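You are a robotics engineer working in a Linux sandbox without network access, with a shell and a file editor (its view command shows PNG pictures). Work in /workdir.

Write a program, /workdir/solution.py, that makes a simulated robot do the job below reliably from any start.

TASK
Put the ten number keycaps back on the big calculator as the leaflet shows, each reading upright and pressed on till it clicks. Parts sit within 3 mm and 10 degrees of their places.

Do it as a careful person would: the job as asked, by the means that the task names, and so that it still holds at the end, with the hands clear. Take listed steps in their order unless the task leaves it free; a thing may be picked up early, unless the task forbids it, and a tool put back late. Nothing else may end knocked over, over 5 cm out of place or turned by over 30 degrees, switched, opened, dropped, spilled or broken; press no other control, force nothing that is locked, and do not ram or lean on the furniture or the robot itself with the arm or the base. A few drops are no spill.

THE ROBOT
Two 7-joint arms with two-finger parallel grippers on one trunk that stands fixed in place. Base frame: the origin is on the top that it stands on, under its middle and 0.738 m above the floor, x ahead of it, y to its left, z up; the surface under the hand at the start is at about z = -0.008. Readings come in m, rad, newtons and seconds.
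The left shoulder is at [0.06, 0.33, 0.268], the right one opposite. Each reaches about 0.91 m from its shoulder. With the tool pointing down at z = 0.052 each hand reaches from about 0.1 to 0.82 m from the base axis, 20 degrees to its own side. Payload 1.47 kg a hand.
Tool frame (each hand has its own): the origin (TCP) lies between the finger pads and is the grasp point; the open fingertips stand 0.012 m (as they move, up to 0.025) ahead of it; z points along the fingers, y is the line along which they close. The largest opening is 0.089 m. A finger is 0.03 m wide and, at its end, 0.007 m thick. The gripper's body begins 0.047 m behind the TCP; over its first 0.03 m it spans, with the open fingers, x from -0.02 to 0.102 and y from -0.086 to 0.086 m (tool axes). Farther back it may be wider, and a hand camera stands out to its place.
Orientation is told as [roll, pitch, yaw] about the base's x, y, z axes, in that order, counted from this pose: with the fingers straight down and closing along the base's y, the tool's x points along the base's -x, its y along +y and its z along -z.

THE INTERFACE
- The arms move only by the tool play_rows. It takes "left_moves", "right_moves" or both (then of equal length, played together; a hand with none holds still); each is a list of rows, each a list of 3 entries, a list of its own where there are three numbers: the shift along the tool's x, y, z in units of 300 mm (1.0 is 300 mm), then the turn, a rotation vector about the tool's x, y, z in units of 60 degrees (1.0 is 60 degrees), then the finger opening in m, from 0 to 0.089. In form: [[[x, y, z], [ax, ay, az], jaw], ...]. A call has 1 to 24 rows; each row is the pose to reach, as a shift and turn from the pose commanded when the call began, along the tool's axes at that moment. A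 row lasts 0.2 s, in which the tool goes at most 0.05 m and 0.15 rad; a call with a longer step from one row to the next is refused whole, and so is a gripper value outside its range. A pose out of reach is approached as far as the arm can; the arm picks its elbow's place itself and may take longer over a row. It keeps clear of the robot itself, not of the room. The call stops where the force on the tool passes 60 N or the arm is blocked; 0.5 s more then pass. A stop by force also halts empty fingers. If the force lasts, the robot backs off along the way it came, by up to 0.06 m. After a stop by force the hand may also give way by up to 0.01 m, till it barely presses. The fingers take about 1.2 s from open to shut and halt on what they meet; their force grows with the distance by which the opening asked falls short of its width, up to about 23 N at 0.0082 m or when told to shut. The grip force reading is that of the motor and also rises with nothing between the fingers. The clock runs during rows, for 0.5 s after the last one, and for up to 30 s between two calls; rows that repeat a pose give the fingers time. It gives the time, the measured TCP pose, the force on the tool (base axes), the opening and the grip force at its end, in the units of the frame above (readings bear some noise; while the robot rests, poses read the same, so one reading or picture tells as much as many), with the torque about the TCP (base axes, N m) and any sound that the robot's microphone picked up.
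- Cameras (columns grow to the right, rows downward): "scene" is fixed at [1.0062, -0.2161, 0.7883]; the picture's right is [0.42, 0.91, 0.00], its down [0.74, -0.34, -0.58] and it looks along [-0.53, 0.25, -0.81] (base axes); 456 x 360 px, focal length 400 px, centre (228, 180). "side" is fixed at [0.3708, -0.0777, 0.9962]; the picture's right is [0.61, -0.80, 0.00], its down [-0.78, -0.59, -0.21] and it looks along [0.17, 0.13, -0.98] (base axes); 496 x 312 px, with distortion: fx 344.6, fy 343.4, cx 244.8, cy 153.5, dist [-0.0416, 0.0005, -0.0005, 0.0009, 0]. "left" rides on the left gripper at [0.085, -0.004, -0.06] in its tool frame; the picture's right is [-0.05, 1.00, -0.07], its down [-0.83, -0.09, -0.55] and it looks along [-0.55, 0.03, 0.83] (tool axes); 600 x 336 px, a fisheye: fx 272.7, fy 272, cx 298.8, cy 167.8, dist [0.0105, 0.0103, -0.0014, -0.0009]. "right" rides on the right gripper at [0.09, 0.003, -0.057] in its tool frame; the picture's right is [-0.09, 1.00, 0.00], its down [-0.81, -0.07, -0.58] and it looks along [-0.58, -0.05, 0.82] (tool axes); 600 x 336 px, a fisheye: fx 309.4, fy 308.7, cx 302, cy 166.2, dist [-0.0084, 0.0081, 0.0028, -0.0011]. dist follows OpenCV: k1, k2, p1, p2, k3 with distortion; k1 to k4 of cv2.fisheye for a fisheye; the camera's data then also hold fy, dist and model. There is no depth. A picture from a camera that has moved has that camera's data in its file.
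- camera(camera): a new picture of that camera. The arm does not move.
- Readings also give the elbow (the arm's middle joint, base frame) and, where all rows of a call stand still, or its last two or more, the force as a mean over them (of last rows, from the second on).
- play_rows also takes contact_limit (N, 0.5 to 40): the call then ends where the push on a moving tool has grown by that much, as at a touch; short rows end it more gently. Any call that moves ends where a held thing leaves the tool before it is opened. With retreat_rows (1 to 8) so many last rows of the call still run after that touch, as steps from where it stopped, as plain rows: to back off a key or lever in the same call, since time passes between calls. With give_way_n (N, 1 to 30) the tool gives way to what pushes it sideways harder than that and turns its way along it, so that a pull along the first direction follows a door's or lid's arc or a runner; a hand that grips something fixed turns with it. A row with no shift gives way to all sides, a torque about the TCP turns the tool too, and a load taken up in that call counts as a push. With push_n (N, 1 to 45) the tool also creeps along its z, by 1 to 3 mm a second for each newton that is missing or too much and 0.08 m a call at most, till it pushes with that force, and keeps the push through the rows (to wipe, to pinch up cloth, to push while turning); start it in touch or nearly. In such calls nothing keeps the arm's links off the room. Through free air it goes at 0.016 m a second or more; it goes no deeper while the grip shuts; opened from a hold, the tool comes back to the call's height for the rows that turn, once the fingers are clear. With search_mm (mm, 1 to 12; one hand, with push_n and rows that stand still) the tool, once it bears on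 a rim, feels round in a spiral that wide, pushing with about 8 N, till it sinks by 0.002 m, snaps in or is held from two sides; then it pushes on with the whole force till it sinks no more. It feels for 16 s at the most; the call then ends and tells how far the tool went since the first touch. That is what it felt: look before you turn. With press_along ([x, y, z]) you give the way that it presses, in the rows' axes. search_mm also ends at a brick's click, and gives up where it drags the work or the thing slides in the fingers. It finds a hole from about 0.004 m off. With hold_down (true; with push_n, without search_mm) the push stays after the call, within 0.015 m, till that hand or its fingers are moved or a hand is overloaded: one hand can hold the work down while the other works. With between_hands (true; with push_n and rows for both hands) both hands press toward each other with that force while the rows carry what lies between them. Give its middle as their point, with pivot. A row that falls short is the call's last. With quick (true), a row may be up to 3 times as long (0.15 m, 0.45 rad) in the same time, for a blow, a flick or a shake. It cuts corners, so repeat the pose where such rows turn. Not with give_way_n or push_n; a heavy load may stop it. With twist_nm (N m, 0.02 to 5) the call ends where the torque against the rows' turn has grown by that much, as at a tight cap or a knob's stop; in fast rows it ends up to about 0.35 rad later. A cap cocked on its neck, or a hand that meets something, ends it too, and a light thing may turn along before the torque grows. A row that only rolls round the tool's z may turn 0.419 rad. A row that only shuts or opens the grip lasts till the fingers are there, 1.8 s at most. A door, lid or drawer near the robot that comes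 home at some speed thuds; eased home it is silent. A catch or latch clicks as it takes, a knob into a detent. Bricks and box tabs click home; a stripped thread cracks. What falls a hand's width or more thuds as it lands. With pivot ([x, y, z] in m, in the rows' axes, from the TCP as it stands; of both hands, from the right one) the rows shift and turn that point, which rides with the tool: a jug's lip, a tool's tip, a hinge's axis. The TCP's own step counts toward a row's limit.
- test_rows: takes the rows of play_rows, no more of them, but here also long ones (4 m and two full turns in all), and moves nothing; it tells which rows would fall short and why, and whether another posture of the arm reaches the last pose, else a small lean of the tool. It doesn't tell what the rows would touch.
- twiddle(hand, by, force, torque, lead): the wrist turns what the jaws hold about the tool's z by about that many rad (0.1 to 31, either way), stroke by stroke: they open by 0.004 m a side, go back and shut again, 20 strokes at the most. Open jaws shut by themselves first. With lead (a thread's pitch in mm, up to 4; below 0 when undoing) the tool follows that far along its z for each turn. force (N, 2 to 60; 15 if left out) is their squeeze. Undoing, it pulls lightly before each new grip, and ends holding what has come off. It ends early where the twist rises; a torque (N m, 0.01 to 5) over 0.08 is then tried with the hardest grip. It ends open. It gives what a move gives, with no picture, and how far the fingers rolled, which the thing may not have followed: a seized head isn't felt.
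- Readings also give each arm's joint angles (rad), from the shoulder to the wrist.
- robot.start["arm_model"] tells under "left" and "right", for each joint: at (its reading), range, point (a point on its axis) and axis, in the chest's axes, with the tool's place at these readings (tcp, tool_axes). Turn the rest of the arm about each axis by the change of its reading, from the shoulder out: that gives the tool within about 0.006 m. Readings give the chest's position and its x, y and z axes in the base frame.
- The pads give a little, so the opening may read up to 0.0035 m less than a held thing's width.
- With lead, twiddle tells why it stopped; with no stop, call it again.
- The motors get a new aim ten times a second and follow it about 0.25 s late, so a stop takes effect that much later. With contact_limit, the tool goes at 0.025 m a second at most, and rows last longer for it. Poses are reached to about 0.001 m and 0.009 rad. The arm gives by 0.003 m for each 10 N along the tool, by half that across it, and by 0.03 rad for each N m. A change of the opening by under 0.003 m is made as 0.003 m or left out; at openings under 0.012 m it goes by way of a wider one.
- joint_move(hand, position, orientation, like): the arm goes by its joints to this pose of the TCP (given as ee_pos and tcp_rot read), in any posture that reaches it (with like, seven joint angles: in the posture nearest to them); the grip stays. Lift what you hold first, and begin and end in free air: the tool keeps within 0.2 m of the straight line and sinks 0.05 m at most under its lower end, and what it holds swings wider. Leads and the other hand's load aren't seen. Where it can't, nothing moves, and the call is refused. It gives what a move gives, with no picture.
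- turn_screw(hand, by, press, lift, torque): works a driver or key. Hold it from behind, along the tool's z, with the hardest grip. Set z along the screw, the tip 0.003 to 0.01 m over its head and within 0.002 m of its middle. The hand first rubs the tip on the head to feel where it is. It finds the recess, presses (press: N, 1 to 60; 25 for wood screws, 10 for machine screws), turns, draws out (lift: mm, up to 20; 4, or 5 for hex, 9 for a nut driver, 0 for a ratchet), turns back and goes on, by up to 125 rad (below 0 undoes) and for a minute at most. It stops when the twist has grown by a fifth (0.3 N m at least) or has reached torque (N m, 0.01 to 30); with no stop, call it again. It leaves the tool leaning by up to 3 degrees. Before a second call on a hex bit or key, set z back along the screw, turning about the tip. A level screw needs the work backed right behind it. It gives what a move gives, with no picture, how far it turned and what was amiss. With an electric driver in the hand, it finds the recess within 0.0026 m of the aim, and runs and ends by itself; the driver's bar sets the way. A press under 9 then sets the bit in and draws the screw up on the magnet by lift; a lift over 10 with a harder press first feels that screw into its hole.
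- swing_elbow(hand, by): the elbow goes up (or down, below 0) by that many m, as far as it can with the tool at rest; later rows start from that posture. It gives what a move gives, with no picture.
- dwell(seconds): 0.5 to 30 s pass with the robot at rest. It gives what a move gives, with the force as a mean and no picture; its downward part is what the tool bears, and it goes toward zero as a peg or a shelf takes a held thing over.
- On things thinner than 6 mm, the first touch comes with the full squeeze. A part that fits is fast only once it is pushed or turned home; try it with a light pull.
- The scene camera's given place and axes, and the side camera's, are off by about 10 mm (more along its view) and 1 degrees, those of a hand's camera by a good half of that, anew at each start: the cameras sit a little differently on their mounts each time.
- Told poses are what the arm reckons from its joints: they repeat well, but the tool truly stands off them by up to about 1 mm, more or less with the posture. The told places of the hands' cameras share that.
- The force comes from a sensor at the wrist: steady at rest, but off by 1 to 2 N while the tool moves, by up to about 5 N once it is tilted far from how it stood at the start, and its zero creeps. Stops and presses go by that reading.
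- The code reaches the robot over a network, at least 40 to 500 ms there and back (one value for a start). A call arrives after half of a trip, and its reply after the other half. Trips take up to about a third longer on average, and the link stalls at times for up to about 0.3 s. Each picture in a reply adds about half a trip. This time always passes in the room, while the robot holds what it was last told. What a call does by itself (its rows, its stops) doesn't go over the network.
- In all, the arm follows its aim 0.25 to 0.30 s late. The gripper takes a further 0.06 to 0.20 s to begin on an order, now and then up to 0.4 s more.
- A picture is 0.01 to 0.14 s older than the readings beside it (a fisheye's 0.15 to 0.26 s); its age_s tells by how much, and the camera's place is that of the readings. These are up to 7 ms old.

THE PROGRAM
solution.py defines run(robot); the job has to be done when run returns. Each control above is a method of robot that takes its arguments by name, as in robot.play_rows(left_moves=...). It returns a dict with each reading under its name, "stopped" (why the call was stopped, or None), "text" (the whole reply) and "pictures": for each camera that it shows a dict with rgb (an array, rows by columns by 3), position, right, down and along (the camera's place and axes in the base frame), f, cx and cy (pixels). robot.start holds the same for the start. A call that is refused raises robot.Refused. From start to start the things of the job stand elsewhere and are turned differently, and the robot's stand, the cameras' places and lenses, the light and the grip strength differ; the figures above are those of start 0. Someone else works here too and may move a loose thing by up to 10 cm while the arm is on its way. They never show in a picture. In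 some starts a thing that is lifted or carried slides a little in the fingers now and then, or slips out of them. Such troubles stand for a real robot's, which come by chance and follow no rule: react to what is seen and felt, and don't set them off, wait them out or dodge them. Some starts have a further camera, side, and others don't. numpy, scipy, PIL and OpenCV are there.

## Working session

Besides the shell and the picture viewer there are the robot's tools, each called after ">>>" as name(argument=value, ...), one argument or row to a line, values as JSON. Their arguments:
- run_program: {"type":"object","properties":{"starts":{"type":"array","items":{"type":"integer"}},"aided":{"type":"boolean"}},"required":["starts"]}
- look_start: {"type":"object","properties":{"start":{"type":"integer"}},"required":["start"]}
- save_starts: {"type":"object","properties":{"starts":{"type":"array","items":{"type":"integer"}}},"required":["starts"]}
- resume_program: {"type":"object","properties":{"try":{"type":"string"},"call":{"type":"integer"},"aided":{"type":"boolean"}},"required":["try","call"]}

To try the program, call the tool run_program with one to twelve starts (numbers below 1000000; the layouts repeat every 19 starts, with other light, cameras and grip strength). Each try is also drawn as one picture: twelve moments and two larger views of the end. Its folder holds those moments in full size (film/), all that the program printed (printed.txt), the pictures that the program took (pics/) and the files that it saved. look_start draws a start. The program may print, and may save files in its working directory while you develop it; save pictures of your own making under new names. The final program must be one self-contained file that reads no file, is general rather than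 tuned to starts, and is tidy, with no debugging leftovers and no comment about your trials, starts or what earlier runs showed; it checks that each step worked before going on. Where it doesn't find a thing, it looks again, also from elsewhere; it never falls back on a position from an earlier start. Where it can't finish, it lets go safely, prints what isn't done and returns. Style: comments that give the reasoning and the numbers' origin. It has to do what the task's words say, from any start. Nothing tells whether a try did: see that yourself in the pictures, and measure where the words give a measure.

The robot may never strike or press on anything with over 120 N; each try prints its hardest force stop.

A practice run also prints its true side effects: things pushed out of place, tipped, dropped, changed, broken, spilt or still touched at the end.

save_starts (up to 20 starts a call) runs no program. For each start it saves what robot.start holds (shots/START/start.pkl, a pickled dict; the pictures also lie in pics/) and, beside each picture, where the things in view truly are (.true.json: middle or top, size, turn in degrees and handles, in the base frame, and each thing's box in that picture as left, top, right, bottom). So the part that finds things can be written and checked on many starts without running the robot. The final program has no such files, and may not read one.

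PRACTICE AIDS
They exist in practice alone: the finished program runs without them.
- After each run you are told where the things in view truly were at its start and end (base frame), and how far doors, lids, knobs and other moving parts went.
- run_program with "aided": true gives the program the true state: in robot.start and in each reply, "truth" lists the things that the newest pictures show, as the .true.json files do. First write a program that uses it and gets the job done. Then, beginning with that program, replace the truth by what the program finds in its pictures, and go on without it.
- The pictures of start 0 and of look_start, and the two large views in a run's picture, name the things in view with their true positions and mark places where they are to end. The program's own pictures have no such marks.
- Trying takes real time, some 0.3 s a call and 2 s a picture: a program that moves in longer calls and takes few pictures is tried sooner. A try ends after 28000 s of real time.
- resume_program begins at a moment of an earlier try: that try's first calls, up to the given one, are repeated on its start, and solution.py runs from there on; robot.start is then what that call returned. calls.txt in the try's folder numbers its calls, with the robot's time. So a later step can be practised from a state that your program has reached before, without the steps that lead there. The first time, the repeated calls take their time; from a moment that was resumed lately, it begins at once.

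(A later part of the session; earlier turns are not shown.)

```bash
cd /workdir && cat src/i_job.py src/z_log.py
```

```text
# ---------------------------------------------------------------- the job

class Job:
    def __init__(self, robot):
        self.link = Link(robot)
        self.arms = [Arm(self.link, side) for side in ("left", "right")]
        self.desk = Desk(self.arms)
        self.hands = Hands(self.arms, self.desk)

    # ------------------------------------------------------------ finding things

    def map_desk(self):
        """Find the calculator and the leaflet from a safe height, then calibrate the cameras.
        Returns the views from high up."""
        desk = self.desk
        for arm in self.arms:
            arm.jaw = OPEN
            arm.follow([raised(arm.tool, 0.38)])
        first_views = [View(picture) for picture in self.link.robot.start["pictures"].values()]
        matches = [match_keypad(view, level(0.42, 0, desk.table, 0), 0.45, steps(np.pi, 0.1), 0.004)
                   for view in first_views]
        views = [self.find_keypad([T[:3, 3] for _, T in sorted(matches, key=lambda m: -m[0])])]
        for x in (0, -0.2, 0.2, -0.1, 0.1):
            view = self.hands.view(apply(desk.keypad, [x, 0.15, 0]), FROM_ABOVE, (0.53, 0.47))
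            views += [view] if view else []
            desk.leaflet = find_leaflet(first_views + views, desk.keypad)
            if desk.leaflet is not None:
                break
        else:
            raise Failed("the leaflet was not found, so the hands can't go down safely")
        scales = [self.calibrate_camera(arm, views) for arm in self.arms]
        desk.scale = np.mean(scales)
        better = find_leaflet(views, desk.keypad)
        desk.leaflet = desk.leaflet if better is None else better
        return views

    def find_keypad(self, points):
        """Look down on the likely points, then all over the table.  Returns the view."""
        desk = self.desk
        for point in [*points, *grid([0.3, 0.55], [0, 0.3, -0.3], [desk.table])]:
            for _ in range(2):
                view = self.hands.view(point, FROM_ABOVE, (0.46, 0.5))
                if not view:
                    break
                _, T = match_keypad(view, level(*point, 0), 0.25, steps(np.pi, 0.1), 0.004,
                                    filled=desk.filled)
                score, T = match_keypad(view, T, 0.015, steps(0.06, 0.02), 0.003,
                                        1 + steps(0.09, 0.03), desk.filled)
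                point = T[:3, 3]
                # The keypad scores about 0.8 from above, other things up to 0.45.
                if score > 0.58:
                    desk.keypad = level(*point, yaw_of(T))
                    return view
        raise Failed("the calculator was not found")

    def calibrate_camera(self, arm, high_views):
        """Views that differ in side, distance and aim tell the camera's error from the
        keypad's pose.  Returns the keypad's scale."""
        desk, views = self.desk, []
        shots = [(FROM_ABOVE, 0.4, 0, 0.04), (FROM_ABOVE, 0.22, 0, -0.02),
                 (FROM_ASIDE, 0.18, 0.03, -0.02), (FROM_ASIDE, 0.18, -0.03, -0.02),
                 (FROM_ASIDE, 0.18, 0, -0.02), (FROM_ASIDE, 0.3, 0, -0.02)]
        for _ in range(2):
            for pitches, distance, x, y in shots:
                seen = views[-2:] if pitches is FROM_ASIDE else []
                view = self.hands.view(apply(desk.keypad, [x, y, KEY_TOP]), pitches,
                                       (distance, distance + 0.04), seen, [arm])
                views += [view] if view else []
            if len(views) > 3:
                keypad, scale, share = calibrate(arm, views, desk.keypad)
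                if share > 0.6:
                    desk.keypad, desk.scale, desk.table = keypad, scale, keypad[2, 3]
                    high_views.append(views[0])
                    return scale
            views = []
            self.find_keypad([desk.keypad[:3, 3]])
        raise Failed(f"the {arm.side} camera could not be calibrated on the keypad")

    def track_keypad(self, view, reaches=(6, 4, 2, 2)):
        """Fit the keypad to one view.  Seen from the hand that is about to work on it, this
        also cancels that arm's own error.  False if it isn't where it was."""
        desk = self.desk
        step, share = fit_edges([view], keypad_marks(desk.filled),
                                lambda x: scaled(desk.keypad @ level(*x), desk.scale), np.zeros(4),
                                [0.004, 0.004, 0.001, 0.05], reaches,
                                desk.key_boxes() + desk.display_boxes())
        if share > 0.6:
            desk.keypad = desk.keypad @ level(*step)
        return share > 0.6

    def refind_keypad(self):
        desk = self.desk
        self.track_keypad(self.find_keypad([desk.keypad[:3, 3]]))
        view = self.hands.view(desk.keypad[:3, 3], FROM_ABOVE, (0.25, 0.3))
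        if not view or not self.track_keypad(view):
            raise Failed("the calculator has moved and was not found again")
        return view

    def take_stock(self, near=(), views=()):
        """Look round, first near the given points, until all ten caps are accounted for."""
        desk, views, visited = self.desk, list(views), []
        around = [(-0.27, 0), (0.27, 0), (0, 0), (-0.3, -0.2), (0.3, -0.2), (0, -0.2),
                  (-0.45, 0.15), (0.45, 0.15)]
        for place in [*near, *(apply(desk.keypad, [x, y, 0]) for x, y in around)]:
            if len(desk.caps) + len(desk.filled) >= len(PLACES):
                return
            view = self.hands.view(place, FROM_ABOVE, HIGH)
            if not view:
                continue
            views.append(view)
            desk.update_trays(views)
            misses = 0
            while len(desk.caps) + len(desk.filled) < len(PLACES) and misses < 3:
                spots = [(paleness, point) for paleness, point in desk.pale_spots(view, False)
                         if np.linalg.norm(point - place) < 0.28 and paleness > 45
                         and all(np.linalg.norm(point - old) > 0.007 for old in visited)]
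                if not spots:
                    break
                visited.append(max(spots, key=lambda spot: spot[0])[1])
                misses += not self.inspect(visited[-1])

    def inspect(self, point):
        """Look closely at what lies near the point, and note it if it is a cap."""
        desk = self.desk
        views = [self.hands.view(point, FROM_ABOVE, CLOSE)]
        spots = [spot for _, spot in desk.pale_spots(views[0], False)] if views[0] else []
        spots = [spot for spot in spots if np.linalg.norm(spot - point) < 0.03]
        if not spots:
            return None
        point = min(spots, key=lambda spot: np.linalg.norm(spot - point))
        flat = level(*point[:2], desk.floor_at(point) + CAP_HALF[2] * desk.scale, 0)
        cap = find_face_up(views[0], flat, desk.scale, 0.01)

        def look_from_aside():
            view = self.hands.view(point, FROM_ASIDE, CLOSE, views)
            views.extend([view] if view else [])

        # The second view tells where along the first one's line of sight the cap is.
        look_from_aside()
        ray = unit(views[0].camera[:3, 3] - cap.centre)
        poses = [shifted(cap.pose, ray * up) for up in np.arange(-0.006, 0.018, 0.001)]
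        support = edge_support(views, CAP_MARKS, scaled(np.array(poses), desk.scale))
        cap = Cap(poses[support.argmax()], desk.scale, views).refined(FREE)
        if not (cap.is_upright and cap.scores.max() > 0.88 and cap.support > 0.5):
            look_from_aside()
            look_from_aside()
            cap = max(Cap(cap.pose, desk.scale, views).refined(FREE),
                      find_any_pose(views, point, desk.scale), key=lambda cap: cap.merit)
        # True fits have a support of about 0.65.
        if cap.support < 0.42 or (cap.is_upright and cap.digit is None):
            return None
        if cap.is_upright:
            cap.pose = level(*cap.centre, yaw_of(cap.pose))
        desk.caps = [old for old in desk.caps if np.linalg.norm(old.centre - cap.centre) > 0.012
                     and (old.digit is None or old.digit != cap.digit)] + [cap]
        return cap

    def forget(self, cap):
        self.desk.caps = [other for other in self.desk.caps if other is not cap]

    # ------------------------------------------------------------ handling a cap

    def pick(self, cap, plan):
        """Check from right above that the cap is still there, and close the fingers on it."""
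        desk, arm = self.desk, plan.arm
        view = arm.look()
        seen = Cap(cap.pose, desk.scale, [view]).refined(SLIDING if cap.is_upright else SHIFTING)
        moved = difference(cap.pose, seen.pose)
        if seen.support < 0.33 or np.linalg.norm(moved[:3]) > 0.003 or abs(moved[5]) > 0.1:
            return False
        grip = seen.pose @ plan.grasp
        ahead = grip[:3, 2]
        arm.jaw = plan.opening
        depth = TIP - apply(np.linalg.inv(plan.grasp), CAP_CORNERS * desk.scale)[:, 2].min()
        if not arm.settle_at(shifted(grip, -ahead * (depth + 0.003))):
            return False
        # Where there is room, the floor beside the cap tells its height better than pictures.
        tips_up = (grip[:3, 3] + TIP * ahead)[2] - (cap.centre[2] - CAP_HALF[2] * desk.scale)
        on_floor = abs(grip[2, 3] - TIP - tips_up - desk.floor_at(cap.centre)) < 0.002
        low = shifted(grip, UP * (desk.floor_at(cap.centre) + 0.002 + TIP - grip[2, 3]))
        room = clearance(apply(low, hand_points(plan.opening)), desk.obstacles(without=cap))
        if plan.to_stem and on_floor and room > 0.001:
            if not arm.touch(ahead * (depth + tips_up + 0.007)):
                return False
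            if abs(arm.tool[2, 3] + tips_up - grip[2, 3]) > 0.003:
                return False
            grip[2, 3] = arm.tool[2, 3] + tips_up
        if not arm.follow([grip], step=0.003, contact_limit=8 if arm.tool[2, 3] < grip[2, 3] else 4):
            if np.linalg.norm((arm.tool - grip)[:3, 3]) > 0.002:
                return False
        arm.set_jaw(0)
        return self.hands.holds_cap(arm)

    def let_go(self, arm, opening):
        """Open just as far as there is room, and back off along the fingers."""
        arm.set_jaw(opening)
        arm.follow([nudged(arm.tool, HOVER)], step=0.015)
        arm.jaw = OPEN

    def lay_down(self, arm, goal, q, grasp, opening=OPEN):
        if not self.hands.carry(arm, shifted(goal, UP * 0.006), q, grasp):
            return False
        arm.follow([shifted(goal, UP * 0.004)], contact_limit=4)
        arm.touch(-UP * 0.008)
        self.let_go(arm, opening)
        return True

    def put_on_stem(self, digit, plan):
        """Slide the held cap onto its stem and let go.  False if it is not on."""
        desk, arm = self.desk, plan.arm
        if not self.hands.carry(arm, shifted(plan.goal, UP * 0.02), plan.q_goal, plan.grasp):
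            return False
        view = arm.look()
        if not self.track_keypad(view):
            self.keypad_lost = True
            return False
        # The pads centre and square the cap; along them only the picture tells where it is.
        held = arm.tool @ np.linalg.inv(plan.grasp)
        score, at = match_face(view, scaled(held, desk.scale) @ TOP_FACE, [DIGITS[digit]], 0.006)[0]
        slid = (held[:3, :2] @ at) @ arm.tool[:3, 0]
        if score < 0.7:
            return False
        seat = nudged(desk.seat(digit) @ plan.grasp, np.r_[-slid, np.zeros(5)])
        on_stem = CLICK_TRAVEL + SOCKET_DEPTH
        # The socket's mouth catches the stem from 2 mm off; beyond that, try to either side.
        for aside in (0, 0.003, -0.003):
            above = shifted(seat, aside * seat[:3, 0] + UP * (on_stem + 0.004))
            if not arm.settle_at(above) or not self.hands.holds_cap(arm):
                return False
            # It stops 1.5 mm short of the loose seat: the fingers stay high between the keys.
            arm.touch(UP * (seat[2, 3] + CLICK_TRAVEL + 0.0015 - arm.tool[2, 3]), 8)
            if not self.hands.holds_cap(arm):
                return False
            if arm.tool[2, 3] - seat[2, 3] < on_stem - 0.0025:
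                arm.set_jaw(arm.opening + 0.0025)
                return arm.shift(UP * 0.015, step=0.006)
        arm.shift(UP * 0.015)
        return False

    def press(self, arm, digit):
        """With the hand over a cap on its stem, push it home with the shut fingertips."""
        desk = self.desk
        arm.set_jaw(0)
        top = apply(desk.seat(digit), UP * (CAP_HALF[2] * desk.scale + tip_ahead(0)))
        sounds = len(self.link.heard)
        arm.settle_at(pose(arm.tool[:3, :3], top + UP * 0.009))
        # Any higher and the cap is not in its socket; any lower and it is gone.
        if arm.touch(-UP * 0.012) and arm.tool[2, 3] - top[2] < 0.0055:
            for _ in range(12):
                force = arm.force
                # A push fit takes up to 42 N; the robot stops itself at 60.
                if "snap" in str(self.link.heard[sounds:]) or force[2] > 47:
                    break
                # Each step adds about 7 N.  The arm also bends sideways under load, which
                # jams the cap, so the aim gives way to that force by 0.3 mm a newton.
                step = arm.tool[:3, :3].T @ np.r_[0.0003 * force[:2], -0.003]
                self.link.call("play_rows", **arm.rows([np.r_[step, 0, 0, 0]] * 3))
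        arm.shift(UP * 0.05, step=0.01)
        arm.jaw = OPEN
        return "snap" in str(self.link.heard[sounds:])

    def press_from_afar(self, digit):
        desk = self.desk
        poses = [shifted(desk.seat(digit) @ grasp_of(side, 0, 0, 0), UP * 0.01) for side in range(4)]
        options = [(cost, arm, T, q) for arm in self.arms
                   for T, q, cost in zip(poses, *rate_poses(desk, arm, poses))]
        _, arm, T, q = min(options, key=lambda option: option[0])
        return (self.hands.travel(arm, nudged(T, HOVER), q) and self.track_keypad(arm.look())
                and self.press(arm, digit))

    def sits_on_stem(self, cap, digit):
        off = np.abs(difference(self.desk.seat(digit), cap.pose))
        return cap.digit == digit and (off < [0.002, 0.002, 0.005, 0.15, 0.15, 0.15]).all()

    def fit(self, digit):
        """Get one cap clicked on, whatever happens to it on the way.  True if it is."""
        desk, failures, last_seen = self.desk, Counter(), []
        for _ in range(12):
            if self.keypad_lost:
                self.refind_keypad()
                self.keypad_lost = False
            self.take_stock(last_seen)
            # A cap whose digit is hidden has to be turned over to be read.
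            caps = [cap for cap in desk.caps if cap.digit in (digit, None)]
            if not caps:
                return False
            cap = max(caps, key=lambda cap: cap.scores[digit])
            last_seen = [cap.centre]
            if self.sits_on_stem(cap, digit):
                self.forget(cap)
                if self.press_from_afar(digit):
                    return True
                continue
            plan = choose_plan(desk, self.arms, cap, failures)
            if plan is None:
                self.forget(cap)
                continue
            arm = plan.arm
            failures.update([plan.kind, (arm.side, plan.to_stem)])
            if not self.hands.travel(arm, nudged(cap.pose @ plan.grasp, HOVER), plan.q_pick):
                continue
            picked = self.pick(cap, plan)
            self.forget(cap)
            origin = arm.tool, arm.joints
            if not picked:
                self.let_go(arm, plan.opening)
                continue
            if plan.to_stem:
                if self.put_on_stem(digit, plan) and self.press(arm, digit):
                    return True
            else:
                self.lay_down(arm, plan.goal, plan.q_goal, plan.grasp)
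            if arm.jaw == 0 and self.hands.holds_cap(arm):
                self.lay_down(arm, *origin, plan.grasp, plan.opening)
            last_seen = [apply(arm.tool, [0, 0, TIP]) * [1, 1, 0]]
            if arm.jaw == 0:
                self.let_go(arm, OPEN)
        return False

    def do(self):
        self.keypad_lost = False
        self.take_stock(views=self.map_desk())
        for digit in PLACES:
            if self.fit(digit):
                self.desk.filled.append(digit)
            else:
                print(f"Not done: the {digit} is not on.")


def run(robot):
    job = Job(robot)
    try:
        job.do()
    except Failed as error:
        print(f"Not done: {error}.")
    for arm in job.arms:
        job.hands.park(arm)


# ======== development logging (not part of the final program)
import pickle, time, functools, traceback
np.set_printoptions(precision=3, suppress=True, linewidth=200)
_DIG = [4, 9, 1, 6, 0, 7, 2, 5, 8, 3]
_L = dict(views=[], lines=[], depth=0, calls=0, job=None, truth=None, events=[])
def _say(*a):
    j = _L['job']
    _L['lines'].append(f"[{_L['calls']:4d} {j.link.readings['time_s']:6.0f}s v{len(_L['views']):3d}] " + '  ' * _L['depth'] + ' '.join(map(str, a)))
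def _f(x):
    if isinstance(x, Cap): return f"Cap({x.digit} {x.scores.max():.2f} sup{x.support:.2f} at{(x.centre*1000).round(1)} tilt{np.degrees(np.arccos(np.clip(x.pose[2,2],-1,1))):.0f} yaw{np.degrees(yaw_of(x.pose)):.0f})"
    if isinstance(x, Plan): return f"Plan({x.cost:.1f} {x.kind[0]} {[int(k) for k in x.kind[1:]]} stem={x.to_stem} open{x.opening*1000:.0f} in-tool{(np.linalg.inv(x.grasp)[:3,3]*1000).round(1)} goal{(x.goal[:3,3]*1000).round()} lean{np.degrees(np.arcsin(x.goal[2,0])):.0f} q7 {x.q_pick[6]:.1f}>{x.q_goal[6]:.1f})"
    if isinstance(x, Arm): return x.side
    if isinstance(x, View): return 'view'
    if isinstance(x, np.ndarray) and x.shape == (4, 4): return f"T{(x[:3,3]*1000).round(1)}y{np.degrees(yaw_of(x)):.1f}"
    if isinstance(x, (list, tuple)): return '(' + ','.join(map(_f, x[:4])) + ')'
    if isinstance(x, (float, np.floating)): return f"{x:.4f}"
    if isinstance(x, (np.ndarray,)): return str(x.round(4)) if x.size < 8 else 'arr'
    if isinstance(x, (int, bool, np.bool_, str, type(None))): return str(x)
    return ''
def _wrap(owner, name, args=True, extra=None):
    f = owner[name] if isinstance(owner, dict) else getattr(owner, name)
    @functools.wraps(f)
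    def g(*a, **k):
        _L['depth'] += 1; t = time.time()
        try: r = f(*a, **k)
        finally: _L['depth'] -= 1
        _say(name, ' '.join(map(_f, a)) if args else '', '->', _f(r), extra(a, r) if extra else '')
        _L['events'].append((name, r if isinstance(r, (bool, np.bool_)) else r is not None))
        return r
    if isinstance(owner, dict): owner[name] = g
    else: setattr(owner, name, g)
def _state(arm): return f"{_f(arm.tool)} F{arm.force.round(1)} w{arm.opening*1000:.1f}"
def _near_truth(p):
    c = [t for t in _L['truth'] or [] if 'number' in t['name']]
    return min(c, key=lambda t: np.linalg.norm(t['centre'] - p)) if c else None
def _looked(a, v):
    arm = a[0]
    _L['views'].append(dict(v.lens, rgb=cv2.imencode('.png', v.lens['rgb'])[1], tool=arm.tool, side=arm.side, opening=arm.opening, q=arm.joints, truth=_L['truth'], call=_L['calls'], keypad=_L['job'].desk.keypad, filled=list(_L['job'].desk.filled), caps=[(c.pose, c.digit) for c in _L['job'].desk.caps]))
    t = _near_truth(apply(arm.tool, [0, 0, .025])); s = _state(arm)
    if t and np.linalg.norm(t['centre'] - apply(arm.tool, [0, 0, .025])) < .06: s += f" true in-tool {(apply(np.linalg.inv(arm.tool), t['centre'])*1000).round(1)} tilt{t['tilt']}"
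    return s
class _Robot:
    def __init__(s, r): s.r = r; s.start = r.start; s.Refused = r.Refused
    def __getattr__(s, n):
        def g(**k):
            try: r = getattr(s.r, n)(**k)
            except s.r.Refused as e:
                _say('REFUSED', n, e, k.get('hand'), np.round(k.get('position', 0), 3), np.round(k.get('like', 0), 2)); _L['events'].append(('refused', False)); raise
            _L['calls'] += 1
            if n == 'camera': _L['truth'] = r.get('truth')
            if r.get('heard'): _say('HEARD', r['heard'])
            if r.get('stopped') and 'as much as was asked' not in r['stopped']: _say('STOPPED', r['stopped']); _L['events'].append(('stop:' + r['stopped'][:50], False))
            for q in r:
                if 'out of reach' in q: _say('REACH', q[:12], str(r[q])[:140]); _L['events'].append(('reach', False))
            if n == 'play_rows' and _L.get('press'):
                _say('   ', _state(_L['press']))
            return r
        return g
_run, _init, _press = run, Job.__init__, Job.press
def _i(s, robot): _init(s, robot); _L['job'] = s
def _p(s, arm, *a):
    _L['press'] = arm
    try: return _press(s, arm, *a)
    finally: _L['press'] = None
Job.__init__, Job.press = _i, _p
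for _n in [n for n in vars(Job) if not n.startswith('_') and n not in ('forget', 'sits_on_stem', 'track_keypad') and callable(getattr(Job, n))]: _wrap(Job, _n)
_wrap(Job, 'track_keypad', extra=lambda a, r: _f(a[0].desk.keypad) + ' share %.2f' % _L['share'])
_fe = fit_edges
def fit_edges(*a, **k):
    r = _fe(*a, **k); _L['share'] = r[1]; return r
_wrap(Hands, 'carry', False, lambda a, r: _state(a[1]))
_wrap(Hands, 'transfer', False, lambda a, r: a[1].side + ' ' + _f(a[2]) + str(a[1].joints.round(1)))
_wrap(Arm, 'look', extra=_looked)
for _n in ('touch', 'settle_at', 'set_jaw'): _wrap(Arm, _n, extra=lambda a, r: _state(a[0]))
for _n in ('find_leaflet', 'calibrate', 'choose_plan', 'find_any_pose', 'find_face_up'): _wrap(globals(), _n, False)
_mf = match_face
def match_face(view, face, drawings, reach):
    r = _mf(view, face, drawings, reach)
    if len(drawings) == 1 and reach > 0.002: _say('in-hand', _f(r[0]))
    return r
def run(robot):
    t = time.time()
    try: _run(_Robot(robot))
    finally:
        j = _L['job']; d = j.desk
        open('trace.txt', 'w').write('\n'.join(_L['lines']) + '\n')
        pickle.dump(dict(start=robot.start, log=_L['views'], err={a.side: a.camera_error for a in j.arms}, desk=dict(vars(d), caps=[])), open('log.pkl', 'wb'))
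        print('filled', d.filled, 'real', round(time.time() - t), 'pics', len(_L['views']), 'fails', dict(Counter(n for n, r in _L['events'] if not r and n not in ('touch', 'set_jaw', 'take_stock', 'let_go', 'do'))), 'laid', sum(n == 'lay_down' for n, r in _L['events']))
```

>>> run_program(
  starts=[1,2],
  aided=true,
)

```text
start 1: the program ran to its end; ended at 824 s after 540 calls; force stops 0; side effects: none; picture: runs/015_start1/film.png
truly, at the start (base frame, m): big desk calculator middle [0.339, 0.096, 0.026], turned -98.0 degrees; number keycap middle [0.302, 0.284, 0.008], turned 176.0 degrees; number keycap middle [0.297, 0.337, 0.008], turned -35.0 degrees; number keycap middle [0.402, 0.252, 0.008], turned 2.0 degrees; number keycap middle [0.349, 0.328, 0.008], turned -66.0 degrees; number keycap middle [0.333, 0.456, 0.008], turned -113.0 degrees; number keycap middle [0.231, -0.088, 0.008], turned -91.0 degrees; number keycap middle [0.207, -0.172, 0.008], turned 52.0 degrees; number keycap middle [0.332, -0.07, 0.008], turned -43.0 degrees; number keycap middle [0.272, -0.108, 0.008], turned 105.0 degrees; number keycap middle [0.24, -0.24, 0.008], turned 67.0 degrees; blue keycap tray middle [0.37, 0.345, 0.003], turned -95.0 degrees; brown keycap tray middle [0.292, -0.157, 0.003], turned -97.0 degrees; calculator leaflet middle [0.597, 0.082, 0.129], turned -102.0 degrees
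truly, at the end (base frame, m): big desk calculator middle [0.338, 0.097, 0.026], turned -99.0 degrees; number keycap middle [0.317, 0.13, 0.025], turned -99.0 degrees; number keycap middle [0.336, 0.067, 0.025], turned -99.0 degrees; number keycap middle [0.289, 0.134, 0.025], turned -98.0 degrees; number keycap middle [0.308, 0.072, 0.025], turned -97.0 degrees; number keycap middle [0.261, 0.138, 0.025], turned -98.0 degrees; number keycap middle [0.345, 0.125, 0.025], turned -98.0 degrees; number keycap middle [0.285, 0.105, 0.025], turned -99.0 degrees; number keycap middle [0.313, 0.101, 0.025], turned -99.0 degrees; number keycap middle [0.341, 0.096, 0.025], turned -98.0 degrees; number keycap middle [0.28, 0.076, 0.025], turned -98.0 degrees
filled [9, 8, 7, 6, 5, 4, 3, 2, 1, 0] real 679 pics 61 fails {'find_leaflet': 1, 'refused': 17, 'reach': 5, 'transfer': 5, 'put_on_stem': 1} laid 1

start 2: the program ran to its end; ended at 1253 s after 750 calls; force stops 0; side effects: none; picture: runs/015_start2/film.png
truly, at the start (base frame, m): big desk calculator middle [0.314, 0.022, 0.026], turned -95.0 degrees; number keycap middle [0.228, 0.187, 0.009], turned 136.0 degrees; number keycap middle [0.266, 0.274, 0.009], turned -33.0 degrees; number keycap middle [0.398, 0.171, 0.009], turned -86.0 degrees; number keycap middle [0.309, 0.312, 0.009], turned 118.0 degrees; number keycap middle [0.343, 0.347, 0.009], turned 87.0 degrees; number keycap middle [0.223, -0.158, 0.009], turned 104.0 degrees; number keycap middle [0.187, -0.228, 0.009], turned 120.0 degrees; number keycap middle [0.303, -0.185, 0.009], turned 9.0 degrees; number keycap middle [0.351, -0.231, 0.009], turned 131.0 degrees; number keycap middle [0.24, -0.32, 0.009], turned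 12.0 degrees; blue keycap tray middle [0.345, 0.286, 0.004], turned -103.0 degrees; calculator leaflet middle [0.573, -0.048, 0.13], turned -91.0 degrees; brown keycap tray middle [0.273, -0.227, 0.004], turned -99.0 degrees
truly, at the end (base frame, m): big desk calculator middle [0.314, 0.022, 0.026], turned -95.0 degrees; number keycap middle [0.292, 0.052, 0.025], turned -94.0 degrees; number keycap middle [0.315, -0.006, 0.025], turned -93.0 degrees; number keycap middle [0.265, 0.054, 0.025], turned -95.0 degrees; number keycap middle [0.288, -0.004, 0.025], turned -96.0 degrees; number keycap middle [0.238, 0.056, 0.025], turned -94.0 degrees; number keycap middle [0.319, 0.049, 0.025], turned -95.0 degrees; number keycap middle [0.263, 0.026, 0.025], turned -95.0 degrees; number keycap middle [0.29, 0.024, 0.025], turned -95.0 degrees; number keycap middle [0.317, 0.022, 0.025], turned -97.0 degrees; number keycap middle [0.261, -0.002, 0.025], turned -94.0 degrees
filled [9, 8, 7, 6, 5, 4, 3, 2, 1, 0] real 1027 pics 92 fails {'find_leaflet': 1, 'pick': 1, 'refused': 18, 'transfer': 7, 'put_on_stem': 4, 'reach': 3} laid 7
```

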